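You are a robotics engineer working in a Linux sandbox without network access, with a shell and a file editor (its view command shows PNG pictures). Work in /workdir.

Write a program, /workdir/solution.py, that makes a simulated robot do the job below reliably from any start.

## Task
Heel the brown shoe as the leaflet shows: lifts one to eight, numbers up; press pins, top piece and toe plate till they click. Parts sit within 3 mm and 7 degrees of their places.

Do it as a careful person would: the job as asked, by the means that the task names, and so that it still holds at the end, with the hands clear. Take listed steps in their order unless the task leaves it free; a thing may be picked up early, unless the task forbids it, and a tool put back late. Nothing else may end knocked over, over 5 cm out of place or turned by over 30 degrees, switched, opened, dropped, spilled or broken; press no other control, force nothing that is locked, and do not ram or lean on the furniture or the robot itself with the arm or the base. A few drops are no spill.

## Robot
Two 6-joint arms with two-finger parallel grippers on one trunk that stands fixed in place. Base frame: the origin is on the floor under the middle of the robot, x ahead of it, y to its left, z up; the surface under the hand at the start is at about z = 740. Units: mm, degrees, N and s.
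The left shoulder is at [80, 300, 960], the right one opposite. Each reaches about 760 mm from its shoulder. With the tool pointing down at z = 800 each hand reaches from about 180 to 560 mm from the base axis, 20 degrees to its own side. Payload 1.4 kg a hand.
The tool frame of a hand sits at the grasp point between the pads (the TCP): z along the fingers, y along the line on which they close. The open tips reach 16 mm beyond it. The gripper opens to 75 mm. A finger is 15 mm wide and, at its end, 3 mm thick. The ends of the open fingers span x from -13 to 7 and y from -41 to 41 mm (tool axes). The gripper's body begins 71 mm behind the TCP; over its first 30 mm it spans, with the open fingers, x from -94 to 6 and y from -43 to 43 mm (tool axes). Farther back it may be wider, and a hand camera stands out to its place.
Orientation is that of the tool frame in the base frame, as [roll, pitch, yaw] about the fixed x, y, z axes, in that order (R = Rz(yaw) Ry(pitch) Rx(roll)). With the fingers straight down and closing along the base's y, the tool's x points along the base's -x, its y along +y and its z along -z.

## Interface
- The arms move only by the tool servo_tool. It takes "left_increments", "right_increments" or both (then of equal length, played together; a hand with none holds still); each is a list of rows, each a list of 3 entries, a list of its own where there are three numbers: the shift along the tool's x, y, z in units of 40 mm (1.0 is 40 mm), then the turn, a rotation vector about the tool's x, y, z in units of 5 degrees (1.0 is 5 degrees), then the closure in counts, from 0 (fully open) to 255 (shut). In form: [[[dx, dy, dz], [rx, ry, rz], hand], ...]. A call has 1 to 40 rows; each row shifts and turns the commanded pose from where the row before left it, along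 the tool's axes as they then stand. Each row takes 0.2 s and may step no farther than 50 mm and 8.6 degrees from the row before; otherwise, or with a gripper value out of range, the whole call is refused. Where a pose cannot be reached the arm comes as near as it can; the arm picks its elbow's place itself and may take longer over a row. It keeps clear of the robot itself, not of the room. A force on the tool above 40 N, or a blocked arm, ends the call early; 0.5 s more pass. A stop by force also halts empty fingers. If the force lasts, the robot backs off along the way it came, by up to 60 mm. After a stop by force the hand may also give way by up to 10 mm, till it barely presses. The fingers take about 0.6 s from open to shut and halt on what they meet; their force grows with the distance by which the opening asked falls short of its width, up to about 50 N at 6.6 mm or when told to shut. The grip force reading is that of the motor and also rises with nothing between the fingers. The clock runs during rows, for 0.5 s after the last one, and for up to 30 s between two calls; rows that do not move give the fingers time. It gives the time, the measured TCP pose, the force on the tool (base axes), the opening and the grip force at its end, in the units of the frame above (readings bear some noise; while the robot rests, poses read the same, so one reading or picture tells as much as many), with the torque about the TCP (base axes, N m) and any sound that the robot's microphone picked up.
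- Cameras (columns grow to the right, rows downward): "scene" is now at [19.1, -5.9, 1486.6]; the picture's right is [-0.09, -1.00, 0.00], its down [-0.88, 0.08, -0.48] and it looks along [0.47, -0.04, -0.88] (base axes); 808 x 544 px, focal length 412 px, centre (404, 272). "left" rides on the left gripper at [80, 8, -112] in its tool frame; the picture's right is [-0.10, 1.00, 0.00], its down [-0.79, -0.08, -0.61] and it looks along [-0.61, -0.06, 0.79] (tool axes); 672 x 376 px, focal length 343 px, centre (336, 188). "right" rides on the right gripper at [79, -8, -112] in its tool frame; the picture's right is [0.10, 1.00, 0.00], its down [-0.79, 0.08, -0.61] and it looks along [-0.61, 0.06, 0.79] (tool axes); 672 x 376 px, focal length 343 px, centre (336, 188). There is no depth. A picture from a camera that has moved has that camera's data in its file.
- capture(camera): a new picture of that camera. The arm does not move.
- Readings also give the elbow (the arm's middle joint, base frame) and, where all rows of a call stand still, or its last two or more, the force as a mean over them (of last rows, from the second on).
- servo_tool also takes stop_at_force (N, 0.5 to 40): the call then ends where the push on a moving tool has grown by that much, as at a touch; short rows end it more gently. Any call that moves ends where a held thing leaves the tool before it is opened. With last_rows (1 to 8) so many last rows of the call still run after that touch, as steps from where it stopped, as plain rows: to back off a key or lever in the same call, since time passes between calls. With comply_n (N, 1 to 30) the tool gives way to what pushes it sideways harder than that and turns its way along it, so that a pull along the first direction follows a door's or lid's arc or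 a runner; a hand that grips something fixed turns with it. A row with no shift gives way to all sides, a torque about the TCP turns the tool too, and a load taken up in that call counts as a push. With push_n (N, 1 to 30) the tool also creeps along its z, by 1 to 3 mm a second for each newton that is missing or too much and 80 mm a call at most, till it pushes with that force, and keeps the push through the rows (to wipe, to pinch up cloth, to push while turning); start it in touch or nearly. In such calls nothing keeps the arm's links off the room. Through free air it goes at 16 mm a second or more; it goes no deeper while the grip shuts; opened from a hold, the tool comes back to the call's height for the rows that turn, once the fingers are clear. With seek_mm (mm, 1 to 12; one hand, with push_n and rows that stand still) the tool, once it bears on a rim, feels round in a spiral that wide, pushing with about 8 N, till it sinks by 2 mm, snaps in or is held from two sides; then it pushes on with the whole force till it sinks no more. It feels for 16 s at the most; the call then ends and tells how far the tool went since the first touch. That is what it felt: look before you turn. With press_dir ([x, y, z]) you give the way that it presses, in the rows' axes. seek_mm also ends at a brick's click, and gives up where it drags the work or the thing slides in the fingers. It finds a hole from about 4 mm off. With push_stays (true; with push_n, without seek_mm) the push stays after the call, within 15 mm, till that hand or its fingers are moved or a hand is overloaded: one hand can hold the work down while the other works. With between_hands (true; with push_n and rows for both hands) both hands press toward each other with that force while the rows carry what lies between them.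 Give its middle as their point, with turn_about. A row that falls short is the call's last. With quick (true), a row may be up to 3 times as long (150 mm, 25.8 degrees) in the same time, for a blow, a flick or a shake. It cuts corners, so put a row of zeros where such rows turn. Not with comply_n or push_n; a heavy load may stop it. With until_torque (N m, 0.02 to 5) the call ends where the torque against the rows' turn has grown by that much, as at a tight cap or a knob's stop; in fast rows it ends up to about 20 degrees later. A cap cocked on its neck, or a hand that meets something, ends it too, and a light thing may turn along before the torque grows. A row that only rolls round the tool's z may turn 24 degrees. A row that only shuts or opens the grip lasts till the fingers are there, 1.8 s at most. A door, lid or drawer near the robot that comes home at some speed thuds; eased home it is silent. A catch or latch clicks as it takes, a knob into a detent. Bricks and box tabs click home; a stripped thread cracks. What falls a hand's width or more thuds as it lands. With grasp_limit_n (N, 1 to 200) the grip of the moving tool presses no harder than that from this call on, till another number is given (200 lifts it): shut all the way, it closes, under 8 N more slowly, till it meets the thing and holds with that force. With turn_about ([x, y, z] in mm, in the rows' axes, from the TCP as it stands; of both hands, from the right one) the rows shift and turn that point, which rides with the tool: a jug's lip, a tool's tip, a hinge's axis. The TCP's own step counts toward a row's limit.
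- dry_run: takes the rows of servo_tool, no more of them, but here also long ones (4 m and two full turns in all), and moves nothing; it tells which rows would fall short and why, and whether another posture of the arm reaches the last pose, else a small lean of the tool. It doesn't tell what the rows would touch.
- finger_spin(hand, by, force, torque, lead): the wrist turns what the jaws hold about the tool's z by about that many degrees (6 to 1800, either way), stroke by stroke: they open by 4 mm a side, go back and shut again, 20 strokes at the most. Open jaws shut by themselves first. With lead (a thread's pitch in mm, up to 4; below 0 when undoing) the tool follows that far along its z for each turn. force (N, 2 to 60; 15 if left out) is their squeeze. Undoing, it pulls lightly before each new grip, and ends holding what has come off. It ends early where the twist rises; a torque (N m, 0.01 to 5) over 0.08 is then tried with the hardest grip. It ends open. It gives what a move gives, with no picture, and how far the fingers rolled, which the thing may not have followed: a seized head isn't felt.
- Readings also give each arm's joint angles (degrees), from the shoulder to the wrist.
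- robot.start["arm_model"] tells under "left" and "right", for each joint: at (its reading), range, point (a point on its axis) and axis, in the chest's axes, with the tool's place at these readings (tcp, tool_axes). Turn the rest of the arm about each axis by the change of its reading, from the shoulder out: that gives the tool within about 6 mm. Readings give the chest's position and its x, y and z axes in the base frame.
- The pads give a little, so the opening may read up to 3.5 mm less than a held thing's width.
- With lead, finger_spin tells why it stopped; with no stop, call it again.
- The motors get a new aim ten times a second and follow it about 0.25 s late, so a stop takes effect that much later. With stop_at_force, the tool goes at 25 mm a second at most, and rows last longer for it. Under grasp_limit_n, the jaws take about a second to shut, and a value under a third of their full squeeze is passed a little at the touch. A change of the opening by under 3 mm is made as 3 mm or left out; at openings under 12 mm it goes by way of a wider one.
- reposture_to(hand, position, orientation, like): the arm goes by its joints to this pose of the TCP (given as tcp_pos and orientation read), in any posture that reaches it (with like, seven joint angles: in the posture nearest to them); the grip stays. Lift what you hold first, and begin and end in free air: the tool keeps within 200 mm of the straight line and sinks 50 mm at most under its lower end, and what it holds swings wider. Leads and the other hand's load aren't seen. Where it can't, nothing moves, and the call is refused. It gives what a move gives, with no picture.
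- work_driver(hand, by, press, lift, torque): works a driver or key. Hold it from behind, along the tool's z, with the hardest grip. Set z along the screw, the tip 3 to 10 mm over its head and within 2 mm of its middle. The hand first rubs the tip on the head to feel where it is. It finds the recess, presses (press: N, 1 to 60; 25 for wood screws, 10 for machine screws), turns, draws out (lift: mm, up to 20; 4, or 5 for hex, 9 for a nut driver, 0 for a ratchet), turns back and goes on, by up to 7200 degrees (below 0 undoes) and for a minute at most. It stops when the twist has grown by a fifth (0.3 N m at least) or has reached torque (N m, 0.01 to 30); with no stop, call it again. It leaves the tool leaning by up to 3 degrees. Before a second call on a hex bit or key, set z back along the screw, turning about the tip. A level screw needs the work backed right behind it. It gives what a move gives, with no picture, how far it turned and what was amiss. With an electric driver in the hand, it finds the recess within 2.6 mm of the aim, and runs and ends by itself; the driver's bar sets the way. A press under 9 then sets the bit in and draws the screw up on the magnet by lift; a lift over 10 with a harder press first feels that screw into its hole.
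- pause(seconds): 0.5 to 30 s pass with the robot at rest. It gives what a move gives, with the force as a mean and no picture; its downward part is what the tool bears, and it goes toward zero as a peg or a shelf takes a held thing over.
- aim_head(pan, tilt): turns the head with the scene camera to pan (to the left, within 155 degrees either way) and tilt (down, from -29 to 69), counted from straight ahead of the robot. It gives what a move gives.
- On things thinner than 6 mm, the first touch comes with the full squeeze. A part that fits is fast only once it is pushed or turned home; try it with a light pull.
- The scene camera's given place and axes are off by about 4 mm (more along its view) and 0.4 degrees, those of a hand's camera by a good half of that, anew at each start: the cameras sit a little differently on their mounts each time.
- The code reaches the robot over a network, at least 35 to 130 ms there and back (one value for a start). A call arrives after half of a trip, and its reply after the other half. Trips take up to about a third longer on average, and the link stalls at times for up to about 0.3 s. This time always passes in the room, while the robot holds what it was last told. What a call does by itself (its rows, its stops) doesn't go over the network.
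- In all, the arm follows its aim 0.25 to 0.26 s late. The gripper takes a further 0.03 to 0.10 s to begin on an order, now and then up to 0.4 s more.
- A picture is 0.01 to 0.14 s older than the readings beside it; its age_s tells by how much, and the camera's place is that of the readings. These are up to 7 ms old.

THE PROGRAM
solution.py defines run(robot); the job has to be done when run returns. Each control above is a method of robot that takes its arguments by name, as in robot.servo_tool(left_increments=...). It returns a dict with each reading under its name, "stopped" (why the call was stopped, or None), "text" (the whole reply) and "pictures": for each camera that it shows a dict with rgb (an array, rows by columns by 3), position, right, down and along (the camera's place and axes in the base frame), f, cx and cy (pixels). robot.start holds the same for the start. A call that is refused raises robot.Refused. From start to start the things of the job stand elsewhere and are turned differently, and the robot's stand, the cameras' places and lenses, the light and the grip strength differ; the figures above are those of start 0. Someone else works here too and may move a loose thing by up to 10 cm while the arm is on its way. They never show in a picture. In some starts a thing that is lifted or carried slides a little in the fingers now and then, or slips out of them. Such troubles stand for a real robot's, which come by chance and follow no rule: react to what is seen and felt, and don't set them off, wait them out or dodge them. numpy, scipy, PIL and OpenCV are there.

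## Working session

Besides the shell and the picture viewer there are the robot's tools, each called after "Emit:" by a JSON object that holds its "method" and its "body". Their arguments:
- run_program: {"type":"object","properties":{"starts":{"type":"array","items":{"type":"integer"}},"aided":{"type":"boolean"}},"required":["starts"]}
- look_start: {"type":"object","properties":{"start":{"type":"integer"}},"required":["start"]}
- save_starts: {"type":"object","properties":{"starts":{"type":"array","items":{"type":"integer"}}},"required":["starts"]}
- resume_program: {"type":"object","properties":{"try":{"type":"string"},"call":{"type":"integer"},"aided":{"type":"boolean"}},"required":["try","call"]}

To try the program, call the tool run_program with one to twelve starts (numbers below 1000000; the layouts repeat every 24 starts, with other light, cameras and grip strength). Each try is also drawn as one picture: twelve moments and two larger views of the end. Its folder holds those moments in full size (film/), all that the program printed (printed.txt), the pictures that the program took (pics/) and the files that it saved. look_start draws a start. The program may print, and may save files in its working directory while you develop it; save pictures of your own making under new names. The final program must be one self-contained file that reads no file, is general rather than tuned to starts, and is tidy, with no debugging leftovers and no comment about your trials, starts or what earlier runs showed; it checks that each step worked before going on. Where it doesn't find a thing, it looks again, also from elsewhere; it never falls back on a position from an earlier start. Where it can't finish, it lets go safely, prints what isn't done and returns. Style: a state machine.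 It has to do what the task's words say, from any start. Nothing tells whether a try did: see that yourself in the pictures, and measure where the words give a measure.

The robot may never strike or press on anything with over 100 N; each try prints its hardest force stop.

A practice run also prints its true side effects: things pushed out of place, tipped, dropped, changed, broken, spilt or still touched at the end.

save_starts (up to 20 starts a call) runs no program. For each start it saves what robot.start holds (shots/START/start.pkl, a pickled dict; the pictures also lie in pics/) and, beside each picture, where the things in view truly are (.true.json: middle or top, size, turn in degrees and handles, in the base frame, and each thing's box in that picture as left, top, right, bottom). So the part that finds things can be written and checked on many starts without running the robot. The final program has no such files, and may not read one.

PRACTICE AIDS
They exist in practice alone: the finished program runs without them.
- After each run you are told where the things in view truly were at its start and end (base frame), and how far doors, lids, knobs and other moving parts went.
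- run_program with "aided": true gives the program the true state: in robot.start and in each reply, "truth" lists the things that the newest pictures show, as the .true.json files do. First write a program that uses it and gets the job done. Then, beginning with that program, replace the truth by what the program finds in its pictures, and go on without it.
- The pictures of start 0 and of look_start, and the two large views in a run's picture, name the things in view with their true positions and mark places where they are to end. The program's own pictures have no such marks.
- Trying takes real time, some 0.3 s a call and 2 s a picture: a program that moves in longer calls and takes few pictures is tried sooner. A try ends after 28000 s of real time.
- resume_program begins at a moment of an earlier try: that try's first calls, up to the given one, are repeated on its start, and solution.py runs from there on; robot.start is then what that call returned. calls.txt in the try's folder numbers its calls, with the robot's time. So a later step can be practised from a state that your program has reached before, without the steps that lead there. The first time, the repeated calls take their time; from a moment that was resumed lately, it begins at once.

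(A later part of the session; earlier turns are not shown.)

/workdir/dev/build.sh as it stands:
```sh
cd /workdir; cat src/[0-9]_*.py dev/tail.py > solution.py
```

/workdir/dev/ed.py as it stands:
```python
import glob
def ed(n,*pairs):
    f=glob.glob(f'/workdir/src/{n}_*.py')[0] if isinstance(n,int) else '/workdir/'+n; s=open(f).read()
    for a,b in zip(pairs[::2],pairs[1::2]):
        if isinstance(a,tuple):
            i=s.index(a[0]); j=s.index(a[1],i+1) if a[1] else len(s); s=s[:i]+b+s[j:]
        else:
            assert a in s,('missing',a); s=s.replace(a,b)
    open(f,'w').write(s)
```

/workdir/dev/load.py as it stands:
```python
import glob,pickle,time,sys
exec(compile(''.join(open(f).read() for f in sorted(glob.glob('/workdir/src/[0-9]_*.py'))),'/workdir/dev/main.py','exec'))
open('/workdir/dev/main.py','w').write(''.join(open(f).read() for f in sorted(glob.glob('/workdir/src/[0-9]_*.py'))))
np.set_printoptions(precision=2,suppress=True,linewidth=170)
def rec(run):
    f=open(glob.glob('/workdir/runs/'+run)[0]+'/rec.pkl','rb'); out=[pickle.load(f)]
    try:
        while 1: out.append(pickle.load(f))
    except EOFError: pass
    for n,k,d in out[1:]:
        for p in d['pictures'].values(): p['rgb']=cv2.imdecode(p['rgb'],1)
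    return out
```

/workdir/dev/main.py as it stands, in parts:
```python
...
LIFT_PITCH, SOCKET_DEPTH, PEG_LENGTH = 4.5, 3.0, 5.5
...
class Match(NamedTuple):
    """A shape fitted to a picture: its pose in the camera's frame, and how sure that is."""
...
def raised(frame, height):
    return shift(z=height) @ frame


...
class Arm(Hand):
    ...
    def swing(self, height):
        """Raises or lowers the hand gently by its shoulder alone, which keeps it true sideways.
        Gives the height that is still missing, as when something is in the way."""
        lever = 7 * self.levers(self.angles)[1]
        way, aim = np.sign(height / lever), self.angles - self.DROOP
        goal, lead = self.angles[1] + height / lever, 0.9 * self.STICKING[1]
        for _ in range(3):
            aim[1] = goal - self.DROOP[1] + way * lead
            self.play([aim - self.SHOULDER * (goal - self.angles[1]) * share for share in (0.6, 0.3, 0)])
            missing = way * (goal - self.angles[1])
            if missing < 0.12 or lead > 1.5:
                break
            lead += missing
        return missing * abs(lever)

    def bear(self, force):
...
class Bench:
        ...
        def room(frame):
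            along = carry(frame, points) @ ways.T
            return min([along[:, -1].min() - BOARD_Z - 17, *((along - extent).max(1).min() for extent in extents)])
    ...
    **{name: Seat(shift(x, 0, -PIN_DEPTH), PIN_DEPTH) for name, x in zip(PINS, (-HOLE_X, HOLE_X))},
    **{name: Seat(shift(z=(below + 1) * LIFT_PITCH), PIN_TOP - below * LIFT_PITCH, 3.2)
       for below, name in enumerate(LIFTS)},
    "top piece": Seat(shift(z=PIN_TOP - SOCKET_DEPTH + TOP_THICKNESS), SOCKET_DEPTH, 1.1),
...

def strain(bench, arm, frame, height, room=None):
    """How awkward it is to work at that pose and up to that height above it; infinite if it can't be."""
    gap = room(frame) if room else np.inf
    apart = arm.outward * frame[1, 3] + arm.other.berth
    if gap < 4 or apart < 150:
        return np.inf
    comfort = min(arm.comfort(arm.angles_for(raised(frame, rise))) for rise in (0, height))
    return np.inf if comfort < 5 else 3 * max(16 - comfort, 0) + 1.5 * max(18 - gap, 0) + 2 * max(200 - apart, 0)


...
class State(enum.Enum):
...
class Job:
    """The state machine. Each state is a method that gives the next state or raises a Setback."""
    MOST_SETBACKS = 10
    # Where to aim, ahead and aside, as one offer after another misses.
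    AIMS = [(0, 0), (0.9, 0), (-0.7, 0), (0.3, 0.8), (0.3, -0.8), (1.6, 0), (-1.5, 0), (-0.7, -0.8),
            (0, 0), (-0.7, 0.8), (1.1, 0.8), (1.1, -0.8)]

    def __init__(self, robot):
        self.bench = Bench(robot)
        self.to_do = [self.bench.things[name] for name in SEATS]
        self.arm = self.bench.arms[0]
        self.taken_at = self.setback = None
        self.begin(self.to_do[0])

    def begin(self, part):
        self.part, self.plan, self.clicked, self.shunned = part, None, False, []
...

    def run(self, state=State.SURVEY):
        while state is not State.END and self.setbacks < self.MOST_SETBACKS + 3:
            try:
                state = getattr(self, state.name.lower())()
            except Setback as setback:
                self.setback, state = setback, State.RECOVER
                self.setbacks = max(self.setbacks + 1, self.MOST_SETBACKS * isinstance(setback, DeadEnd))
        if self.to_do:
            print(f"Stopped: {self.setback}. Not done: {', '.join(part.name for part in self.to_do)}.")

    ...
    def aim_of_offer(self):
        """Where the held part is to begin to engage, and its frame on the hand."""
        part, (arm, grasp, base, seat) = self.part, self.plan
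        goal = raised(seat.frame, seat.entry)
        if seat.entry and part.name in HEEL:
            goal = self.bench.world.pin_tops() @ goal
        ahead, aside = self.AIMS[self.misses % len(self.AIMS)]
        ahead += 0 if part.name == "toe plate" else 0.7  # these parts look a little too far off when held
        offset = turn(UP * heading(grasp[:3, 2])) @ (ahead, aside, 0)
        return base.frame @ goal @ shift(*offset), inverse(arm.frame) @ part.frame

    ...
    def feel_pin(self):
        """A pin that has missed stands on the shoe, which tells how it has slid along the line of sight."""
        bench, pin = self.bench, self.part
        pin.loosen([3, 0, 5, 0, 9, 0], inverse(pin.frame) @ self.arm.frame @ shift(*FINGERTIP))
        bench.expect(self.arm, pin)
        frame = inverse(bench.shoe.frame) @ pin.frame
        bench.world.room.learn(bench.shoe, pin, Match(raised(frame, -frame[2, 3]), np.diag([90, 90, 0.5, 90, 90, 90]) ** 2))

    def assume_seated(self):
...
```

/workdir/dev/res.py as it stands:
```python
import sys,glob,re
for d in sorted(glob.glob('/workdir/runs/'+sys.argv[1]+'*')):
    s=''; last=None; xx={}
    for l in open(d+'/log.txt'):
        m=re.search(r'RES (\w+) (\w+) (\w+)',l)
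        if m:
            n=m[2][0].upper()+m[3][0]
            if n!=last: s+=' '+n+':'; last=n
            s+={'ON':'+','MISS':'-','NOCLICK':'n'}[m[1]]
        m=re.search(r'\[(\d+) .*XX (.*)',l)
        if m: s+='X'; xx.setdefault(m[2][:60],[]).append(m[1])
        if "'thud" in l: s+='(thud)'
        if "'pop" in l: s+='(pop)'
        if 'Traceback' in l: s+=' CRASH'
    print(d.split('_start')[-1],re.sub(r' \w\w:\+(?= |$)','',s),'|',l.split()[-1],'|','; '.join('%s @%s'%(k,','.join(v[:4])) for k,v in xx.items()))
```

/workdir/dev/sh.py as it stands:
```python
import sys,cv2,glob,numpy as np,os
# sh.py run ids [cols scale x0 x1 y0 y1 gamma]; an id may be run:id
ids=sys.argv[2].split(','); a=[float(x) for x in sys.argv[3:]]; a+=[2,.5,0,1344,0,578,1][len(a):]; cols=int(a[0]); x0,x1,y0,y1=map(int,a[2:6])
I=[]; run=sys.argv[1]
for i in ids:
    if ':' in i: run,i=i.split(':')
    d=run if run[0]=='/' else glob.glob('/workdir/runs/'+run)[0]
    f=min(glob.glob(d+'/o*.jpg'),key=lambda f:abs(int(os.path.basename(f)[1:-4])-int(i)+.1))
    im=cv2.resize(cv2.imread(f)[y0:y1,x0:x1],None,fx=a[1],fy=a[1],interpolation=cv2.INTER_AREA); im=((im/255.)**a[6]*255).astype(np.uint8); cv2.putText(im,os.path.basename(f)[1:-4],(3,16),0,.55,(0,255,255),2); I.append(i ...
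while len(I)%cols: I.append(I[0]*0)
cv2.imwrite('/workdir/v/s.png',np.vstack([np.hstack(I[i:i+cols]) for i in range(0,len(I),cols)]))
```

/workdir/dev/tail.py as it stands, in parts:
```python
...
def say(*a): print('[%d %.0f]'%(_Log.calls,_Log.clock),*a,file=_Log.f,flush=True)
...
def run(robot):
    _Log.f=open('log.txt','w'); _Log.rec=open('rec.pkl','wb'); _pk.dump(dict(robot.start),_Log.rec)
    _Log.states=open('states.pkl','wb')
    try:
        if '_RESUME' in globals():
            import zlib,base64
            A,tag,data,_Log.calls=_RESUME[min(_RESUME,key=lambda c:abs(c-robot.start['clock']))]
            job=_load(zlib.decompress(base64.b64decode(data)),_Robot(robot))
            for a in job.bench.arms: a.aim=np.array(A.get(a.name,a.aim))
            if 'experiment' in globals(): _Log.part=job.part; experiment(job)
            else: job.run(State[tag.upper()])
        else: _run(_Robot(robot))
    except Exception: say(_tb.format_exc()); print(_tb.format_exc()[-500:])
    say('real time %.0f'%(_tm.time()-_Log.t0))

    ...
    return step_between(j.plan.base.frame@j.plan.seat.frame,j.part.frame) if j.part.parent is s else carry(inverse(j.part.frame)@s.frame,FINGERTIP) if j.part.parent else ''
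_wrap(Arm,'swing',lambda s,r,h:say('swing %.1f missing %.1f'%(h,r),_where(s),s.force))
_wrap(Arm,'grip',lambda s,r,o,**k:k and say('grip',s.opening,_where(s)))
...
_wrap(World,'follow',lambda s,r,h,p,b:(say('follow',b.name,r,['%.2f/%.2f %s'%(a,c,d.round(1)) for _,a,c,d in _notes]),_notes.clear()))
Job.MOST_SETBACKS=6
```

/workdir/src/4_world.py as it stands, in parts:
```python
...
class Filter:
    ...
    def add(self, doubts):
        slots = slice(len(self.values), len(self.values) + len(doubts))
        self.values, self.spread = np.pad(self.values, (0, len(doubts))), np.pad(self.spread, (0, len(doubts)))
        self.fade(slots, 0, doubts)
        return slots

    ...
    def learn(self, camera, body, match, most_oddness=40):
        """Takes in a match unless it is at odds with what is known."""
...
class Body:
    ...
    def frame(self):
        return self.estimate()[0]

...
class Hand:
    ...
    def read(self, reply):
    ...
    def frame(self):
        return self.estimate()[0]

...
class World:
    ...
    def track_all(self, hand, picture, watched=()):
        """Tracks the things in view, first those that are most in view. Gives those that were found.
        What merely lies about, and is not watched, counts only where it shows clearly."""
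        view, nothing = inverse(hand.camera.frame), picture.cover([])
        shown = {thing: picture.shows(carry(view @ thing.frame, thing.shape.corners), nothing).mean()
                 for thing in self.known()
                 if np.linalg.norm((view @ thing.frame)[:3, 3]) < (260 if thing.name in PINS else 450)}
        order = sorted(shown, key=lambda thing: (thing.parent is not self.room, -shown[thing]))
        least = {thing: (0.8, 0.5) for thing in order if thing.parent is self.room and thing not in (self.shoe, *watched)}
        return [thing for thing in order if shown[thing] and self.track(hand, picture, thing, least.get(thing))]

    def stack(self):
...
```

```bash
cd /workdir/dev; python - <<'E'
from ed import ed
ed(7,'''PIN_TOP - below * LIFT_PITCH, 3.2)
''','''PIN_TOP - below * LIFT_PITCH, 3.2 if below < 7 else 2.3)
''','''        self.taken_at = self.setback = None
''','''        self.taken_at = self.setback = None
        self.state = State.SURVEY
''',('''    def run(self, state''','''        if self.to_do:
            print'''),'''    def run(self):
        while self.state is not State.END and self.setbacks < self.MOST_SETBACKS + 3:
            try:
                self.state = getattr(self, self.state.name.lower())()
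            except (Setback, np.linalg.LinAlgError) as setback:
                self.setback, self.state = setback, State.RECOVER
                self.setbacks = max(self.setbacks + 1, self.MOST_SETBACKS * isinstance(setback, DeadEnd))
''','''        ahead += 0 if part.name == "toe plate" else 0.7  # these parts look a little too far off when held
''','''        ahead += 0 if part.name == "toe plate" else self.AIM_BEYOND
''','''            (0, 0), (-0.7, 0.8), (1.1, 0.8), (1.1, -0.8)]
''','''            (0, 0), (-0.7, 0.8), (1.1, 0.8), (1.1, -0.8)]
    AIM_BEYOND = 0.7  # added ahead for all that goes on the heel
''','''        bench.world.room.learn(bench.shoe, pin, Match(raised(frame, -frame[2, 3]), np.diag([90, 90, 0.5, 90, 90, 90]) ** 2))
''','''        standing = Match(raised(frame, -frame[2, 3]), np.diag([90, 90, 0.5, 90, 90, 90]) ** 2)
        bench.world.room.learn(bench.shoe, pin, standing)
''')
ed('dev/tail.py','else: job.run(State[tag.upper()])','else: job.state=State[tag.upper()]; job.run()')
E
cd ..; cat src/[0-9]_*.py > /tmp/f.py; awk 'length>120{print FILENAME":"FNR": "length}' src/*.py; python - <<'E'
import re,collections,ast
s=open('/tmp/f.py').read(); t=ast.parse(s)
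names=collections.Counter()
for n in ast.walk(t):
    if isinstance(n,ast.Name) and isinstance(n.ctx,ast.Load): names[n.id]+=1
    if isinstance(n,ast.Attribute) and isinstance(n.ctx,ast.Load): names[n.attr]+=1
defs=set()
for n in ast.walk(t):
    if isinstance(n,(ast.FunctionDef,ast.ClassDef)): defs.add(n.name)
    if isinstance(n,ast.Name) and isinstance(n.ctx,ast.Store): defs.add(n.id)
    if isinstance(n,ast.Attribute) and isinstance(n.ctx,ast.Store): defs.add(n.attr)
print([d for d in defs if not names[d]])
for f in ast.walk(t):
    if isinstance(f,ast.FunctionDef):
        used={n.id for n in ast.walk(f) if isinstance(n,ast.Name) and isinstance(n.ctx,ast.Load)}
        st={n.id for n in ast.walk(f) if isinstance(n,ast.Name) and isinstance(n.ctx,ast.Store)}|{a.arg for a in f.args.args}
        if st-used-{'_','self'}: print(f.name,st-used-{'_','self'})
E
grep -n "swing(" /tmp/f.py | cut -c1-120
```

```text
src/4_world.py:283: 122
['release', 'press', 'slide', '_', 'put_back', 'survey', 'tip_over', 'check', 'leave', 'advance', 'locate', 'offer', 'recover']
strain {'bench'}
edges {'focal'}
edges {'focal', 'eye'}
998:    def swing(self, height):
1425:            arm.swing(-self.line_up(lambda: self.aim_of_grasp(4), [part], [1.2, 1, 2.5, 1.5, 3, 2.5], 7) - 4.6)
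1427:            arm.swing(self.overhang() - 6.3)
1453:            arm.swing(8)
1470:        arm.swing(-height - min(seat.entry, 7))
1515:        self.arm.swing(-30)
1548:        arm.swing(-height - 1)
1577:        arm.swing(12)
1587:        arm.swing(self.taken_at[2, 3] - arm.frame[2, 3])
1645:            self.arm.swing(10)
```

```bash
cd /workdir/dev; python - <<'E'
from ed import ed
ed(7,'strain(bench, arm,','strain(arm,')
ed(5,'''which keeps it true sideways.
        Gives the height that is still missing, as when something is in the way."""''','''which keeps it true sideways."""''','''            lead += missing
        return missing * abs(lever)
''','''            lead += missing
''')
ed(4,'''        least = {thing: (0.8, 0.5) for thing in order if thing.parent is self.room and thing not in (self.shoe, *watched)}
''','''        least = {thing: (0.8, 0.5) for thing in order
                 if thing.parent is self.room and thing not in (self.shoe, *watched)}
''')
ed('dev/tail.py',"say('swing %.1f missing %.1f'%(h,r)","say('swing %.1f'%h","Job.MOST_SETBACKS=6\n","")
E
cd ..; grep -l "strain(" dev/*.py; sh dev/build.sh; cd dev; python mock.py 2 | tail -3; cd ..; cp -r src bak/src_035; df -h /workdir | tail -1
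```

```text
dev/i2.py
dev/main.py
mock 2 done 12 calls 220 pics 114 sim 436 real 43
/dev/vda        252G   19G   63G  23% /
```

Emit:
{"method": "run_program", "body": {"starts": [120,125,127,129,133,135,136,137,140,141,142,145]}}

```text
start 120: the program ran to its end; ended at 600 s after 384 calls; force stops 0; side effects: none; picture: runs/035_start120/film.png
truly, at the start (base frame, mm): number one heel lift middle [540.0, 305.0, 760.0], turned -90.0 degrees; number two heel lift middle [425.0, -281.0, 760.0], turned -90.0 degrees; number three heel lift middle [425.0, 197.0, 760.0], turned -90.0 degrees; number four heel lift middle [540.0, -389.0, 760.0], turned -90.0 degrees; number five heel lift middle [540.0, 195.0, 760.0], turned -90.0 degrees; number six heel lift middle [425.0, 298.0, 760.0], turned -90.0 degrees; number seven heel lift middle [425.0, -393.0, 760.0], turned -90.0 degrees; number eight heel lift middle [540.0, -289.0, 760.0], turned -90.0 degrees; heel pin middle [345.0, -110.0, 775.0], turned -90.0 degrees; rubber top piece middle [345.0, 30.0, 762.0], turned -90.0 degrees; toe plate middle [344.0, -197.0, 757.0], turned -90.0 degrees; brown lasted shoe middle [500.0, -75.0, 828.0], turned -90.0 degrees; heel building board middle [455.0, -45.0, 752.0], turned -90.0 degrees; blue sock middle [706.0, -469.0, 743.0], its own corners (two of the hem, then the upper outer ends) [[647.0, -611.0, 745.0], [777.0, -479.0, 744.0], [722.0, -305.0, 745.0], [664.0, -327.0, 748.0]], the middle of its top edge [693.0, -489.0, 743.0], 100% lying open; right-foot cork footbed middle [555.0, 292.0, 514.0], turned 90.0 degrees; red flannel middle [719.0, 506.0, 758.0], its own corners [[663.0, 558.0, 741.0], [694.0, 451.0, 741.0], [825.0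, 431.0, 741.0], [774.0, 617.0, 741.0]], 35% lying open
truly, at the end (base frame, mm): number one heel lift middle [501.0, 28.0, 874.0], turned -91.0 degrees; number two heel lift middle [501.0, 27.0, 879.0], turned -91.0 degrees; number three heel lift middle [501.0, 26.0, 883.0], turned -91.0 degrees; number four heel lift middle [501.0, 24.0, 887.0], turned -90.0 degrees; number five heel lift middle [500.0, 23.0, 892.0], turned -90.0 degrees; number six heel lift middle [500.0, 22.0, 896.0], turned -90.0 degrees; number seven heel lift middle [500.0, 21.0, 901.0], turned -90.0 degrees; number eight heel lift middle [500.0, 20.0, 905.0], turned -91.0 degrees; rubber top piece middle [500.0, 18.0, 913.0], turned -91.0 degrees; toe plate middle [503.0, -201.0, 908.0], turned -90.0 degrees; brown lasted shoe middle [500.0, -75.0, 828.0], turned -90.0 degrees; heel building board middle [455.0, -45.0, 752.0], turned -90.0 degrees

start 125: the program ran to its end; ended at 711 s after 437 calls; force stops 0; side effects: none; picture: runs/035_start125/film.png
truly, at the start (base frame, mm): number one heel lift middle [590.0, 355.0, 760.0], turned -90.0 degrees; number two heel lift middle [475.0, -231.0, 760.0], turned -90.0 degrees; number three heel lift middle [475.0, 247.0, 760.0], turned -90.0 degrees; number four heel lift middle [590.0, -339.0, 760.0], turned -90.0 degrees; number five heel lift middle [590.0, 245.0, 760.0], turned -90.0 degrees; number six heel lift middle [475.0, 348.0, 760.0], turned -90.0 degrees; number seven heel lift middle [475.0, -343.0, 760.0], turned -90.0 degrees; number eight heel lift middle [590.0, -239.0, 760.0], turned -90.0 degrees; heel pin middle [395.0, -60.0, 775.0], turned -90.0 degrees; rubber top piece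 middle [395.0, 80.0, 762.0], turned -90.0 degrees; toe plate middle [394.0, -147.0, 757.0], turned -90.0 degrees; brown lasted shoe middle [550.0, -25.0, 828.0], turned -90.0 degrees; heel building board middle [505.0, 5.0, 752.0], turned -90.0 degrees; blue sock middle [756.0, -419.0, 743.0], its own corners (two of the hem, then the upper outer ends) [[697.0, -561.0, 745.0], [827.0, -429.0, 744.0], [772.0, -255.0, 745.0], [714.0, -277.0, 748.0]], the middle of its top edge [743.0, -439.0, 743.0], 100% lying open; right-foot cork footbed middle [605.0, 342.0, 514.0], turned 90.0 degrees
truly, at the end (base frame, mm): number one heel lift middle [550.0, 77.0, 874.0], turned -89.0 degrees; number two heel lift middle [550.0, 76.0, 879.0], turned -89.0 degrees; number three heel lift middle [550.0, 75.0, 883.0], turned -90.0 degrees; number four heel lift middle [550.0, 74.0, 887.0], turned -90.0 degrees; number five heel lift middle [550.0, 73.0, 892.0], turned -90.0 degrees; number six heel lift middle [550.0, 72.0, 896.0], turned -90.0 degrees; number seven heel lift middle [549.0, 70.0, 901.0], turned -90.0 degrees; number eight heel lift middle [549.0, 69.0, 905.0], turned -90.0 degrees; rubber top piece middle [550.0, 68.0, 913.0], turned -91.0 degrees; toe plate middle [553.0, -151.0, 908.0], turned -90.0 degrees; yellow right-foot shoe last middle [140.0, -698.0, 1074.0], turned 99.0 degrees; brown lasted shoe middle [550.0, -25.0, 828.0], turned -90.0 degrees; heel building board middle [505.0, 5.0, 752.0], turned -90.0 degrees

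start 127: the program ran to its end; ended at 723 s after 443 calls; force stops 0; side effects: none; picture: runs/035_start127/film.png
truly, at the start (base frame, mm): number one heel lift middle [590.0, 355.0, 760.0], turned -90.0 degrees; number two heel lift middle [475.0, -231.0, 760.0], turned -90.0 degrees; number three heel lift middle [475.0, 247.0, 760.0], turned -90.0 degrees; number four heel lift middle [590.0, -339.0, 760.0], turned -90.0 degrees; number five heel lift middle [590.0, 245.0, 760.0], turned -90.0 degrees; number six heel lift middle [475.0, 348.0, 760.0], turned -90.0 degrees; number seven heel lift middle [475.0, -343.0, 760.0], turned -90.0 degrees; number eight heel lift middle [590.0, -239.0, 760.0], turned -90.0 degrees; rubber top piece middle [395.0, 80.0, 762.0], turned -90.0 degrees; toe plate middle [394.0, -147.0, 757.0], turned -90.0 degrees; brown lasted shoe middle [550.0, -25.0, 828.0], turned -90.0 degrees; heel building board middle [505.0, 5.0, 752.0], turned -90.0 degrees; blue sock middle [756.0, -419.0, 743.0], its own corners (two of the hem, then the upper outer ends) [[697.0, -561.0, 745.0], [827.0, -429.0, 744.0], [772.0, -255.0, 745.0], [714.0, -277.0, 748.0]], the middle of its top edge [743.0, -439.0, 743.0], 100% lying open
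truly, at the end (base frame, mm): number one heel lift middle [550.0, 78.0, 874.0], turned -90.0 degrees; number two heel lift middle [550.0, 77.0, 879.0], turned -90.0 degrees; number three heel lift middle [550.0, 75.0, 883.0], turned -90.0 degrees; number four heel lift middle [550.0, 74.0, 887.0], turned -90.0 degrees; number five heel lift middle [550.0, 73.0, 892.0], turned -90.0 degrees; number six heel lift middle [550.0, 71.0, 896.0], turned -90.0 degrees; number seven heel lift middle [550.0, 70.0, 901.0], turned -90.0 degrees; number eight heel lift middle [551.0, 69.0, 905.0], turned -90.0 degrees; rubber top piece middle [550.0, 68.0, 913.0], turned -90.0 degrees; toe plate middle [553.0, -151.0, 908.0], turned -90.0 degrees; brown lasted shoe middle [550.0, -25.0, 828.0], turned -90.0 degrees; heel building board middle [505.0, 5.0, 752.0], turned -90.0 degrees

start 129: the program ran to its end; ended at 682 s after 425 calls; force stops 0; side effects: none; picture: runs/035_start129/film.png
truly, at the start (base frame, mm): number one heel lift middle [540.0, 405.0, 760.0], turned -90.0 degrees; number two heel lift middle [425.0, -181.0, 760.0], turned -90.0 degrees; number three heel lift middle [425.0, 297.0, 760.0], turned -90.0 degrees; number four heel lift middle [540.0, -289.0, 760.0], turned -90.0 degrees; number five heel lift middle [540.0, 295.0, 760.0], turned -90.0 degrees; number six heel lift middle [425.0, 398.0, 760.0], turned -90.0 degrees; number seven heel lift middle [425.0, -293.0, 760.0], turned -90.0 degrees; number eight heel lift middle [540.0, -189.0, 760.0], turned -90.0 degrees; rubber top piece middle [345.0, 130.0, 762.0], turned -90.0 degrees; toe plate middle [344.0, -97.0, 757.0], turned -90.0 degrees; heel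 building board middle [455.0, 55.0, 752.0], turned -90.0 degrees; brown lasted shoe middle [500.0, 25.0, 828.0], turned -90.0 degrees; blue sock middle [706.0, -369.0, 743.0], its own corners (two of the hem, then the upper outer ends) [[647.0, -511.0, 745.0], [777.0, -379.0, 744.0], [722.0, -205.0, 745.0], [664.0, -227.0, 748.0]], the middle of its top edge [693.0, -389.0, 743.0], 100% lying open; right-foot sandal sole middle [555.0, 260.0, 524.0], turned 90.0 degrees; right-foot cork footbed middle [555.0, 392.0, 514.0], turned 90.0 degrees; yellow duster middle [783.0, 409.0, 756.0], its own corners [[884.0, 457.0, 741.0], [858.0, 344.0, 741.0], [793.0, 309.0, 771.0], [671.0, 414.0, 741.0]], 36% lying open
truly, at the end (base frame, mm): number one heel lift middle [500.0, 128.0, 874.0], turned -90.0 degrees; number two heel lift middle [500.0, 127.0, 879.0], turned -90.0 degrees; number three heel lift middle [500.0, 125.0, 883.0], turned -89.0 degrees; number four heel lift middle [501.0, 124.0, 887.0], turned -90.0 degrees; number five heel lift middle [501.0, 122.0, 892.0], turned -90.0 degrees; number six heel lift middle [501.0, 121.0, 896.0], turned -89.0 degrees; number seven heel lift middle [501.0, 120.0, 901.0], turned -89.0 degrees; number eight heel lift middle [501.0, 119.0, 905.0], turned -89.0 degrees; rubber top piece middle [500.0, 118.0, 913.0], turned -88.0 degrees; toe plate middle [503.0, -101.0, 908.0], turned -90.0 degrees; brown lasted shoe middle [500.0, 25.0, 828.0], turned -90.0 degrees; heel building board middle [455.0, 55.0, 752.0], turned -90.0 degrees; yellow right-foot shoe last middle [90.0, -648.0, 1074.0], turned 99.0 degrees

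start 133: the program ran to its end; ended at 712 s after 471 calls; force stops 0; side effects: none; picture: runs/035_start133/film.png
truly, at the start (base frame, mm): number one heel lift middle [540.0, 355.0, 760.0], turned -90.0 degrees; number two heel lift middle [425.0, -231.0, 760.0], turned -90.0 degrees; number three heel lift middle [425.0, 247.0, 760.0], turned -90.0 degrees; number four heel lift middle [540.0, -339.0, 760.0], turned -90.0 degrees; number five heel lift middle [540.0, 245.0, 760.0], turned -90.0 degrees; number six heel lift middle [425.0, 348.0, 760.0], turned -90.0 degrees; number seven heel lift middle [425.0, -343.0, 760.0], turned -90.0 degrees; number eight heel lift middle [540.0, -239.0, 760.0], turned -90.0 degrees; rubber top piece middle [345.0, 80.0, 762.0], turned -90.0 degrees; toe plate middle [344.0, -147.0, 757.0], turned -90.0 degrees; brown lasted shoe middle [500.0, -25.0, 828.0], turned -90.0 degrees; heel building board middle [455.0, 5.0, 752.0], turned -90.0 degrees; blue sock middle [706.0, -419.0, 743.0], its own corners (two of the hem, then the upper outer ends) [[647.0, -561.0, 745.0], [777.0, -429.0, 744.0], [722.0, -255.0, 745.0], [664.0, -277.0, 748.0]], the middle of its top edge [693.0, -439.0, 743.0], 100% lying open; right-foot sandal sole middle [555.0, 210.0, 524.0], turned 90.0 degrees; yellow duster middle [783.0, 359.0, 756.0], its own corners [[884.0, 407.0, 741.0], [858.0, 294.0, 741.0], [793.0, 259.0, 771.0], [671.0, 364.0, 741.0]], 36% lying open; red flannel middle [719.0, 556.0, 758.0], its own corners [[663.0, 608.0, 741.0], [694.0, 501.0, 741.0], [825.0, 481.0, 741.0], [774.0, 667.0, 741.0]], 35% lying open
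truly, at the end (base frame, mm): number one heel lift middle [500.0, 78.0, 874.0], turned -90.0 degrees; number two heel lift middle [501.0, 77.0, 879.0], turned -90.0 degrees; number three heel lift middle [501.0, 75.0, 883.0], turned -90.0 degrees; number four heel lift middle [501.0, 74.0, 887.0], turned -90.0 degrees; number five heel lift middle [501.0, 73.0, 892.0], turned -91.0 degrees; number six heel lift middle [501.0, 72.0, 896.0], turned -91.0 degrees; number seven heel lift middle [501.0, 71.0, 901.0], turned -91.0 degrees; number eight heel lift middle [501.0, 69.0, 905.0], turned -91.0 degrees; rubber top piece middle [500.0, 68.0, 913.0], turned -91.0 degrees; toe plate middle [503.0, -151.0, 908.0], turned -90.0 degrees; brown lasted shoe middle [500.0, -25.0, 828.0], turned -90.0 degrees; heel building board middle [455.0, 5.0, 752.0], turned -90.0 degrees; yellow right-foot shoe last middle [90.0, -698.0, 1074.0], turned 99.0 degrees

start 135: the program ran to its end; ended at 742 s after 456 calls; force stops 0; side effects: none; picture: runs/035_start135/film.png
truly, at the start (base frame, mm): number one heel lift middle [590.0, 405.0, 760.0], turned -90.0 degrees; number two heel lift middle [475.0, -181.0, 760.0], turned -90.0 degrees; number three heel lift middle [475.0, 297.0, 760.0], turned -90.0 degrees; number four heel lift middle [590.0, -289.0, 760.0], turned -90.0 degrees; number five heel lift middle [590.0, 295.0, 760.0], turned -90.0 degrees; number six heel lift middle [475.0, 398.0, 760.0], turned -90.0 degrees; number seven heel lift middle [475.0, -293.0, 760.0], turned -90.0 degrees; number eight heel lift middle [590.0, -189.0, 760.0], turned -90.0 degrees; rubber top piece middle [395.0, 130.0, 762.0], turned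 -90.0 degrees; toe plate middle [394.0, -97.0, 757.0], turned -90.0 degrees; heel building board middle [505.0, 55.0, 752.0], turned -90.0 degrees; brown lasted shoe middle [550.0, 25.0, 828.0], turned -90.0 degrees; blue sock middle [756.0, -369.0, 743.0], its own corners (two of the hem, then the upper outer ends) [[697.0, -511.0, 745.0], [827.0, -379.0, 744.0], [772.0, -205.0, 745.0], [714.0, -227.0, 748.0]], the middle of its top edge [743.0, -389.0, 743.0], 100% lying open; box lid middle [310.0, -648.0, 668.0], turned -90.0 degrees; right-foot sandal sole middle [605.0, 260.0, 524.0], turned 90.0 degrees; right-foot cork footbed middle [605.0, 392.0, 514.0], turned 90.0 degrees
truly, at the end (base frame, mm): number one heel lift middle [551.0, 128.0, 874.0], turned -90.0 degrees; number two heel lift middle [551.0, 127.0, 879.0], turned -90.0 degrees; number three heel lift middle [551.0, 126.0, 883.0], turned -90.0 degrees; number four heel lift middle [551.0, 124.0, 887.0], turned -91.0 degrees; number five heel lift middle [551.0, 123.0, 892.0], turned -91.0 degrees; number six heel lift middle [551.0, 122.0, 896.0], turned -91.0 degrees; number seven heel lift middle [551.0, 121.0, 901.0], turned -92.0 degrees; number eight heel lift middle [551.0, 119.0, 905.0], turned -93.0 degrees; rubber top piece middle [550.0, 118.0, 913.0], turned -93.0 degrees; toe plate middle [553.0, -101.0, 908.0], turned -90.0 degrees; yellow right-foot shoe last middle [140.0, -648.0, 1074.0], turned 99.0 degrees; heel building board middle [505.0, 55.0, 752.0], turned -90.0 degrees; brown lasted shoe middle [550.0, 25.0, 828.0], turned -90.0 degrees

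start 136: the program ran to its end; ended at 691 s after 426 calls; force stops 0; side effects: none; picture: runs/035_start136/film.png
truly, at the start (base frame, mm): number one heel lift middle [590.0, 405.0, 760.0], turned -90.0 degrees; number two heel lift middle [475.0, -181.0, 760.0], turned -90.0 degrees; number three heel lift middle [475.0, 297.0, 760.0], turned -90.0 degrees; number four heel lift middle [590.0, -289.0, 760.0], turned -90.0 degrees; number five heel lift middle [590.0, 295.0, 760.0], turned -90.0 degrees; number six heel lift middle [475.0, 398.0, 760.0], turned -90.0 degrees; number seven heel lift middle [475.0, -293.0, 760.0], turned -90.0 degrees; number eight heel lift middle [590.0, -189.0, 760.0], turned -90.0 degrees; rubber top piece middle [395.0, 130.0, 762.0], turned -90.0 degrees; toe plate middle [394.0, -97.0, 757.0], turned -90.0 degrees; heel building board middle [505.0, 55.0, 752.0], turned -90.0 degrees; brown lasted shoe middle [550.0, 25.0, 828.0], turned -90.0 degrees; blue sock middle [756.0, -369.0, 743.0], its own corners (two of the hem, then the upper outer ends) [[697.0, -511.0, 745.0], [827.0, -379.0, 744.0], [772.0, -205.0, 745.0], [714.0, -227.0, 748.0]], the middle of its top edge [743.0, -389.0, 743.0], 100% lying open; box lid middle [310.0, -648.0, 668.0], turned -90.0 degrees; right-foot sandal sole middle [605.0, 260.0, 524.0], turned 90.0 degrees; right-foot cork footbed middle [605.0, 392.0, 514.0], turned 90.0 degrees
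truly, at the end (base frame, mm): number one heel lift middle [551.0, 128.0, 874.0], turned -90.0 degrees; number two heel lift middle [551.0, 127.0, 879.0], turned -91.0 degrees; number three heel lift middle [551.0, 126.0, 883.0], turned -91.0 degrees; number four heel lift middle [551.0, 125.0, 887.0], turned -91.0 degrees; number five heel lift middle [551.0, 123.0, 892.0], turned -91.0 degrees; number six heel lift middle [551.0, 122.0, 896.0], turned -91.0 degrees; number seven heel lift middle [551.0, 121.0, 901.0], turned -91.0 degrees; number eight heel lift middle [551.0, 120.0, 905.0], turned -91.0 degrees; rubber top piece middle [550.0, 118.0, 913.0], turned -91.0 degrees; toe plate middle [553.0, -101.0, 908.0], turned -90.0 degrees; brown lasted shoe middle [550.0, 25.0, 828.0], turned -90.0 degrees; heel building board middle [505.0, 55.0, 752.0], turned -90.0 degrees; yellow right-foot shoe last middle [140.0, -648.0, 1074.0], turned 99.0 degrees

start 137: the program ran to its end; ended at 717 s after 440 calls; force stops 0; side effects: none; picture: runs/035_start137/film.png
truly, at the start (base frame, mm): number one heel lift middle [590.0, 355.0, 760.0], turned -90.0 degrees; number two heel lift middle [475.0, -231.0, 760.0], turned -90.0 degrees; number three heel lift middle [475.0, 247.0, 760.0], turned -90.0 degrees; number four heel lift middle [590.0, -339.0, 760.0], turned -90.0 degrees; number five heel lift middle [590.0, 245.0, 760.0], turned -90.0 degrees; number six heel lift middle [475.0, 348.0, 760.0], turned -90.0 degrees; number seven heel lift middle [475.0, -343.0, 760.0], turned -90.0 degrees; number eight heel lift middle [590.0, -239.0, 760.0], turned -90.0 degrees; heel pin middle [395.0, -60.0, 775.0], turned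 -90.0 degrees; rubber top piece middle [395.0, 80.0, 762.0], turned -90.0 degrees; toe plate middle [394.0, -147.0, 757.0], turned -90.0 degrees; green box left lid wing middle [532.0, 258.0, 621.0], turned to 0.0 degrees (shut 90.0, open 0.0); brown lasted shoe middle [550.0, -25.0, 828.0], turned -90.0 degrees; green box left back ear middle [522.0, 141.0, 621.0], turned to 0.0 degrees (shut 90.0, open 0.0); heel building board middle [505.0, 5.0, 752.0], turned -90.0 degrees; blue sock middle [756.0, -419.0, 743.0], its own corners (two of the hem, then the upper outer ends) [[697.0, -561.0, 745.0], [827.0, -429.0, 744.0], [772.0, -255.0, 745.0], [714.0, -277.0, 748.0]], the middle of its top edge [743.0, -439.0, 743.0], 100% lying open
truly, at the end (base frame, mm): number one heel lift middle [550.0, 78.0, 874.0], turned -90.0 degrees; number two heel lift middle [551.0, 77.0, 879.0], turned -90.0 degrees; number three heel lift middle [551.0, 76.0, 883.0], turned -90.0 degrees; number four heel lift middle [550.0, 74.0, 887.0], turned -90.0 degrees; number five heel lift middle [551.0, 72.0, 892.0], turned -90.0 degrees; number six heel lift middle [551.0, 71.0, 896.0], turned -90.0 degrees; number seven heel lift middle [551.0, 70.0, 901.0], turned -91.0 degrees; number eight heel lift middle [551.0, 69.0, 905.0], turned -91.0 degrees; rubber top piece middle [550.0, 68.0, 913.0], turned -91.0 degrees; toe plate middle [553.0, -151.0, 908.0], turned -90.0 degrees; yellow right-foot shoe last middle [140.0, -698.0, 1074.0], turned 99.0 degrees; brown lasted shoe middle [550.0, -25.0, 828.0], turned -90.0 degrees; green box left lid wing middle [532.0, 258.0, 621.0], turned to 0.0 degrees (shut 90.0, open 0.0); heel building board middle [505.0, 5.0, 752.0], turned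 -90.0 degrees
truly, parts that move: green box left lid wing turns from 90 (shut) to 0 (open) degrees: 0 at the start, 0 to 0 on the way, 0 at the end; green box left back ear turns from 90 (shut) to 0 (open) degrees: 0 at the start, 0 to 0 on the way, 0 at the end

start 140: the program ran to its end; ended at 836 s after 507 calls; force stops 0; side effects: none; picture: runs/035_start140/film.png
truly, at the start (base frame, mm): number one heel lift middle [590.0, 355.0, 760.0], turned -90.0 degrees; number two heel lift middle [475.0, -231.0, 760.0], turned -90.0 degrees; number three heel lift middle [475.0, 247.0, 760.0], turned -90.0 degrees; number four heel lift middle [590.0, -339.0, 760.0], turned -90.0 degrees; number five heel lift middle [590.0, 245.0, 760.0], turned -90.0 degrees; number six heel lift middle [475.0, 348.0, 760.0], turned -90.0 degrees; number seven heel lift middle [475.0, -343.0, 760.0], turned -90.0 degrees; number eight heel lift middle [590.0, -239.0, 760.0], turned -90.0 degrees; heel pin middle [395.0, -60.0, 775.0], turned -90.0 degrees; rubber top piece middle [395.0, 80.0, 762.0], turned -90.0 degrees; toe plate middle [394.0, -147.0, 757.0], turned -90.0 degrees; brown lasted shoe middle [550.0, -25.0, 828.0], turned -90.0 degrees; heel building board middle [505.0, 5.0, 752.0], turned -90.0 degrees; blue sock middle [756.0, -419.0, 743.0], its own corners (two of the hem, then the upper outer ends) [[697.0, -561.0, 745.0], [827.0, -429.0, 744.0], [772.0, -255.0, 745.0], [714.0, -277.0, 748.0]], the middle of its top edge [743.0, -439.0, 743.0], 100% lying open
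truly, at the end (base frame, mm): number one heel lift middle [551.0, 78.0, 874.0], turned -91.0 degrees; number two heel lift middle [551.0, 77.0, 879.0], turned -90.0 degrees; number three heel lift middle [551.0, 76.0, 883.0], turned -91.0 degrees; number four heel lift middle [551.0, 74.0, 887.0], turned -90.0 degrees; number five heel lift middle [550.0, 73.0, 892.0], turned -90.0 degrees; number six heel lift middle [551.0, 72.0, 896.0], turned -90.0 degrees; number seven heel lift middle [551.0, 71.0, 901.0], turned -90.0 degrees; number eight heel lift middle [551.0, 69.0, 905.0], turned -91.0 degrees; rubber top piece middle [550.0, 68.0, 913.0], turned -91.0 degrees; toe plate middle [553.0, -151.0, 908.0], turned -90.0 degrees; brown lasted shoe middle [550.0, -25.0, 828.0], turned -90.0 degrees; heel building board middle [505.0, 5.0, 752.0], turned -90.0 degrees

start 141: the program ran to its end; ended at 622 s after 377 calls; force stops 0; side effects: none; picture: runs/035_start141/film.png
truly, at the start (base frame, mm): number one heel lift middle [540.0, 305.0, 760.0], turned -90.0 degrees; number two heel lift middle [425.0, -281.0, 760.0], turned -90.0 degrees; number three heel lift middle [425.0, 197.0, 760.0], turned -90.0 degrees; number four heel lift middle [540.0, -389.0, 760.0], turned -90.0 degrees; number five heel lift middle [540.0, 195.0, 760.0], turned -90.0 degrees; number six heel lift middle [425.0, 298.0, 760.0], turned -90.0 degrees; number seven heel lift middle [425.0, -393.0, 760.0], turned -90.0 degrees; number eight heel lift middle [540.0, -289.0, 760.0], turned -90.0 degrees; heel pin middle [345.0, -110.0, 775.0], turned -90.0 degrees; toe plate middle [344.0, -197.0, 757.0], turned -90.0 degrees; brown lasted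 shoe middle [500.0, -75.0, 828.0], turned -90.0 degrees; green box left lid wing middle [482.0, 208.0, 621.0], turned to 0.0 degrees (shut 90.0, open 0.0); heel building board middle [455.0, -45.0, 752.0], turned -90.0 degrees; blue sock middle [706.0, -469.0, 743.0], its own corners (two of the hem, then the upper outer ends) [[647.0, -611.0, 745.0], [777.0, -479.0, 744.0], [722.0, -305.0, 745.0], [664.0, -327.0, 748.0]], the middle of its top edge [693.0, -489.0, 743.0], 100% lying open; right-foot cork footbed middle [555.0, 292.0, 514.0], turned 90.0 degrees; left-foot sandal sole middle [555.0, -250.0, 524.0], turned 90.0 degrees
truly, at the end (base frame, mm): number one heel lift middle [501.0, 28.0, 874.0], turned -92.0 degrees; number two heel lift middle [501.0, 27.0, 879.0], turned -92.0 degrees; number three heel lift middle [501.0, 26.0, 883.0], turned -90.0 degrees; number four heel lift middle [501.0, 25.0, 887.0], turned -90.0 degrees; number five heel lift middle [501.0, 23.0, 892.0], turned -90.0 degrees; number six heel lift middle [501.0, 22.0, 896.0], turned -90.0 degrees; number seven heel lift middle [501.0, 21.0, 901.0], turned -92.0 degrees; number eight heel lift middle [501.0, 20.0, 905.0], turned -91.0 degrees; rubber top piece middle [500.0, 18.0, 913.0], turned -91.0 degrees; toe plate middle [503.0, -201.0, 908.0], turned -90.0 degrees; brown lasted shoe middle [500.0, -75.0, 828.0], turned -90.0 degrees; green box left lid wing middle [482.0, 208.0, 621.0], turned to 0.0 degrees (shut 90.0, open 0.0); heel building board middle [455.0, -45.0, 752.0], turned -90.0 degrees
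truly, parts that move: green box left lid wing turns from 90 (shut) to 0 (open) degrees: 0 at the start, 0 to 0 on the way, 0 at the end

start 142: the program ran to its end; ended at 588 s after 397 calls; force stops 0; side effects: none; picture: runs/035_start142/film.png
truly, at the start (base frame, mm): number one heel lift middle [540.0, 255.0, 760.0], turned -90.0 degrees; number two heel lift middle [425.0, -331.0, 760.0], turned -90.0 degrees; number three heel lift middle [425.0, 147.0, 760.0], turned -90.0 degrees; number four heel lift middle [540.0, -439.0, 760.0], turned -90.0 degrees; number five heel lift middle [540.0, 145.0, 760.0], turned -90.0 degrees; number six heel lift middle [425.0, 248.0, 760.0], turned -90.0 degrees; number seven heel lift middle [425.0, -443.0, 760.0], turned -90.0 degrees; number eight heel lift middle [540.0, -339.0, 760.0], turned -90.0 degrees; heel pin middle [345.0, -115.0, 775.0], turned -90.0 degrees; heel pin middle [345.0, -160.0, 775.0], turned -90.0 degrees; rubber top piece middle [345.0, -20.0, 762.0], turned -90.0 degrees; toe plate middle [344.0, -247.0, 757.0], turned -90.0 degrees; brown lasted shoe middle [500.0, -125.0, 828.0], turned -90.0 degrees; heel building board middle [455.0, -95.0, 752.0], turned -90.0 degrees; green box left lid wing middle [482.0, 158.0, 621.0], turned to 0.0 degrees (shut 90.0, open 0.0); red flannel middle [719.0, 456.0, 758.0], its own corners [[663.0, 508.0, 741.0], [694.0, 401.0, 741.0], [825.0, 381.0, 741.0], [774.0, 567.0, 741.0]], 35% lying open
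truly, at the end (base frame, mm): number one heel lift middle [501.0, -22.0, 874.0], turned -91.0 degrees; number two heel lift middle [501.0, -23.0, 879.0], turned -91.0 degrees; number three heel lift middle [501.0, -24.0, 883.0], turned -91.0 degrees; number four heel lift middle [501.0, -25.0, 887.0], turned -91.0 degrees; number five heel lift middle [501.0, -27.0, 892.0], turned -91.0 degrees; number six heel lift middle [501.0, -28.0, 896.0], turned -91.0 degrees; number seven heel lift middle [501.0, -29.0, 901.0], turned -92.0 degrees; number eight heel lift middle [500.0, -30.0, 905.0], turned -91.0 degrees; heel pin middle [500.0, -45.0, 887.0], turned -95.0 degrees; heel pin middle [500.0, -23.0, 886.0], turned -80.0 degrees; rubber top piece middle [500.0, -32.0, 913.0], turned -92.0 degrees; toe plate middle [503.0, -251.0, 908.0], turned -90.0 degrees; brown lasted shoe middle [500.0, -125.0, 828.0], turned -90.0 degrees; heel building board middle [455.0, -95.0, 752.0], turned -90.0 degrees; green box left lid wing middle [482.0, 158.0, 621.0], turned to 0.0 degrees (shut 90.0, open 0.0)
truly, parts that move: green box left lid wing turns from 90 (shut) to 0 (open) degrees: 0 at the start, 0 to 0 on the way, 0 at the end

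start 145: the program ran to its end; ended at 754 s after 455 calls; force stops 0; side effects: none; picture: runs/035_start145/film.png
truly, at the start (base frame, mm): number one heel lift middle [490.0, 405.0, 760.0], turned -90.0 degrees; number two heel lift middle [375.0, -181.0, 760.0], turned -90.0 degrees; number three heel lift middle [375.0, 297.0, 760.0], turned -90.0 degrees; number four heel lift middle [490.0, -289.0, 760.0], turned -90.0 degrees; number five heel lift middle [490.0, 295.0, 760.0], turned -90.0 degrees; number six heel lift middle [375.0, 398.0, 760.0], turned -90.0 degrees; number seven heel lift middle [375.0, -293.0, 760.0], turned -90.0 degrees; number eight heel lift middle [490.0, -189.0, 760.0], turned -90.0 degrees; rubber top piece middle [295.0, 130.0, 762.0], turned -90.0 degrees; toe plate middle [294.0, -97.0, 757.0], turned -90.0 degrees; brown lasted shoe middle [450.0, 25.0, 828.0], turned -90.0 degrees; heel building board middle [405.0, 55.0, 752.0], turned -90.0 degrees; blue sock middle [656.0, -369.0, 743.0], its own corners (two of the hem, then the upper outer ends) [[597.0, -511.0, 745.0], [727.0, -379.0, 744.0], [672.0, -205.0, 745.0], [614.0, -227.0, 748.0]], the middle of its top edge [643.0, -389.0, 743.0], 100% lying open; yellow duster middle [733.0, 409.0, 756.0], its own corners [[834.0, 457.0, 741.0], [808.0, 344.0, 741.0], [743.0, 309.0, 771.0], [621.0, 414.0, 741.0]], 36% lying open; blue sock middle [761.0, -369.0, 743.0], its own corners (two of the hem, then the upper outer ends) [[702.0, -512.0, 744.0], [832.0, -379.0, 744.0], [777.0, -205.0, 745.0], [719.0, -227.0, 748.0]], the middle of its top edge [748.0, -389.0, 743.0], 100% lying open; heel leaflet middle [724.0, 34.0, 873.0], turned -96.0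 degrees
truly, at the end (base frame, mm): number one heel lift middle [451.0, 128.0, 874.0], turned -91.0 degrees; number two heel lift middle [451.0, 127.0, 879.0], turned -91.0 degrees; number three heel lift middle [451.0, 125.0, 883.0], turned -91.0 degrees; number four heel lift middle [451.0, 125.0, 887.0], turned -91.0 degrees; number five heel lift middle [451.0, 123.0, 892.0], turned -91.0 degrees; number six heel lift middle [450.0, 122.0, 896.0], turned -91.0 degrees; number seven heel lift middle [450.0, 121.0, 901.0], turned -91.0 degrees; number eight heel lift middle [450.0, 120.0, 905.0], turned -91.0 degrees; rubber top piece middle [450.0, 118.0, 913.0], turned -91.0 degrees; toe plate middle [453.0, -101.0, 908.0], turned -90.0 degrees; brown lasted shoe middle [450.0, 25.0, 828.0], turned -90.0 degrees; heel building board middle [405.0, 55.0, 752.0], turned -90.0 degrees; blue sock middle [656.0, -369.0, 743.0], its own corners (two of the hem, then the upper outer ends) [[597.0, -511.0, 745.0], [727.0, -379.0, 744.0], [672.0, -205.0, 745.0], [614.0, -227.0, 748.0]], the middle of its top edge [643.0, -389.0, 743.0], 100% lying open
```

```bash
cd /workdir; python dev/res.py 035 | cut -c1-260; for d in runs/035_*; do echo -n "${d##*start}:$(grep -c "snap\|'heard': .*click" $d/log.txt) "; done; echo; grep -h '!!' runs/03[35]_*/log.txt | grep -v "'snap'}" | cut -d' ' -f3- | cut -c1-200 | sort | uniq -c | sort -rn | head
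```

```text
120  Tp:++ | 1451 | 
125  P2:+X Tp:++ | 1666 | offer lift 1 the lift 1 is not where it was expected @101
127  Tp:+n++ | 1650 | 
129  Tp:+n++ | 1689 | 
133  L5:----X----X+ Tp:++ | 1682 | offer lift 5 the lift 5 does not go on @226,276
135  L3:-+ Tp:+n++ | 1786 | 
136  Tp:++ | 1608 | 
137  Tp:++ | 1601 | 
140  L1:----X+ Tp:-++ | 1857 | offer lift 1 the lift 1 does not go on @152
141  Tp:++ | 1491 | 
142  L8:-+ Tp:+n+n++ | 1541 | 
145  L5:---+ Tp:++ | 1658 | 
120:4 125:4 127:4 129:4 133:4 135:4 136:4 137:4 140:4 141:4 142:4 145:4 
```

```bash
cd /workdir; f(){ grep -E "RES.*$2|plan $2" -A3 runs/$1/log.txt | grep -E "RES|plan|inhand" | sed 's/  */ /g; s/\[ /[/g; s/ \]/]/g' | cut -c1-140 | head -$3; echo; }; f 035_start133 "lift 5" 20; f 035_start140 "lift 1" 10; python dev/sh.py 035_start133 186,190,196,212,226,276 3 1.2 440 900 90 480
```

```text
[160 238] plan lift 5 left tilt 22 yaw 1 z 762.3 to shoe [7. 49. 83. 27. 91. 3.] [28. 44. 60. 57. 99. 23.]
[184 281] RES MISS lift 5 l 22 try 0 swung [-1. -0.9 -2.6 -0.3] seen [0.2 -2.4 -2.3 -1.7] tops [0.5 -0.6 0.6 -1.1]
[185 282] inhand [0.02 -0.98 3.45 0.54 0.75 1.51]
[199 302] RES MISS lift 5 l 22 try 1 swung [-0.1 -2.7 -2.7 -0.2] seen [-0.3 -3.6 -2.2 -0.3] tops [0.3 -0.7 0.3 -0.7]
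[200 303] inhand [0.08 -0.85 3.67 0.1 1.17 1.51]
[211 319] RES MISS lift 5 l 21 try 2 swung [-1. 0.1 -2.4 -0.2] seen [-0.4 -1.6 -2.1 -0.5] tops [0.1 -0.7 0.1 -0.8]
[214 322] inhand [0.04 -0.78 3.89 -0.12 1.38 1.48]
[226 340] RES MISS lift 5 l 21 try 3 swung [0.5 -1.4 -2.1 -0.2] seen [0.5 -2.8 -1.8 -0.4] tops [0. -0.8 0.1 -0.8]
[246 370] RES MISS lift 5 l 21 try 4 swung [-0.2 -1.4 -2.4 0.1] seen [-0.7 -3.3 -2.1 0.6] tops [-0.3 -1.5 0.1 -1.2]
[247 371] inhand [0.03 -0.63 4.14 -0.27 1.65 1.53]
[255 381] RES MISS lift 5 l 21 try 5 swung [-0.6 -2.2 -2.1 -0.] seen [-0.9 -3.7 -2. 0.] tops [-0.3 -1.1 0. -1.]
[256 382] inhand [-0.01 -0.65 4.17 -0.39 1.69 1.59]
[265 395] RES MISS lift 5 l 21 try 6 swung [-0.2 -0.5 -2.6 -0.] seen [-0.7 -2.2 -2.2 -0.3] tops [-0.2 -1. 0.1 -1.1]
[266 396] inhand [0.04 -0.58 4.28 -0.37 1.88 1.38]
[276 409] RES MISS lift 5 l 21 try 7 swung [-1.4 -1.1 -2.6 0.1] seen [-1.3 -3.1 -2.1 0.3] tops [-0.3 -1.2 0.1 -1.1]
[289 430] plan lift 5 left tilt 24 yaw 3 z 763.7 to shoe [6. 46. 91. 21. 92. 5.] [28. 41. 66. 52. 101. 23.]
[316 475] RES ON lift 5 l 25 try 8 swung [0.6 0.2 -6.3 -0.1] seen [0.2 -1.2 -6.2 -0.1] tops [-0.4 -1.2 0.1 -1.1]

[98 151] plan lift 1 left tilt 28 yaw 1 z 765.0 to shoe [-7. 52. 79. 19. 85. -3.] [26. 46. 63. 44. 101. 26.]
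[121 190] RES MISS lift 1 l 28 try 0 swung [0.4 -3.5 -2. -0.1] seen [-1.1 -5.3 -1.4 0.9] tops [-0.2 -1.1 -0.3 -0.7]
[122 191] inhand [-0.05 -2.83 4.75 -0.1 -0.03 -0.13]
[130 201] RES MISS lift 1 l 27 try 1 swung [-1.3 -3.1 -2. -0.1] seen [-1.2 -4.6 -1.4 0.6] tops [0. -0.2 -0.6 -0.1]
[132 204] inhand [-0.14 -2.93 4.71 -0.33 0.03 0.15]
[142 219] RES MISS lift 1 l 27 try 2 swung [-0.9 -1. -1.8 -0.2] seen [-1.3 -2.4 -1.4 -0.1] tops [-0.2 -0.2 -0.5 -0.2]
[144 222] inhand [-0.12 -2.89 4.85 -0.36 0.02 0.02]
[152 234] RES MISS lift 1 l 26 try 3 swung [0.9 -2.8 -2. 0.2] seen [-0.1 -3.9 -1.6 0.4] tops [-0.3 -0.2 -0.9 -0.2]
[161 245] RES ON lift 1 l 26 try 4 swung [-0.3 -0.4 -7.6 -0.1] seen [-1.1 -1.3 -7.3 -0.5] tops [-0.3 -0.5 -1.1 -0.5]
```

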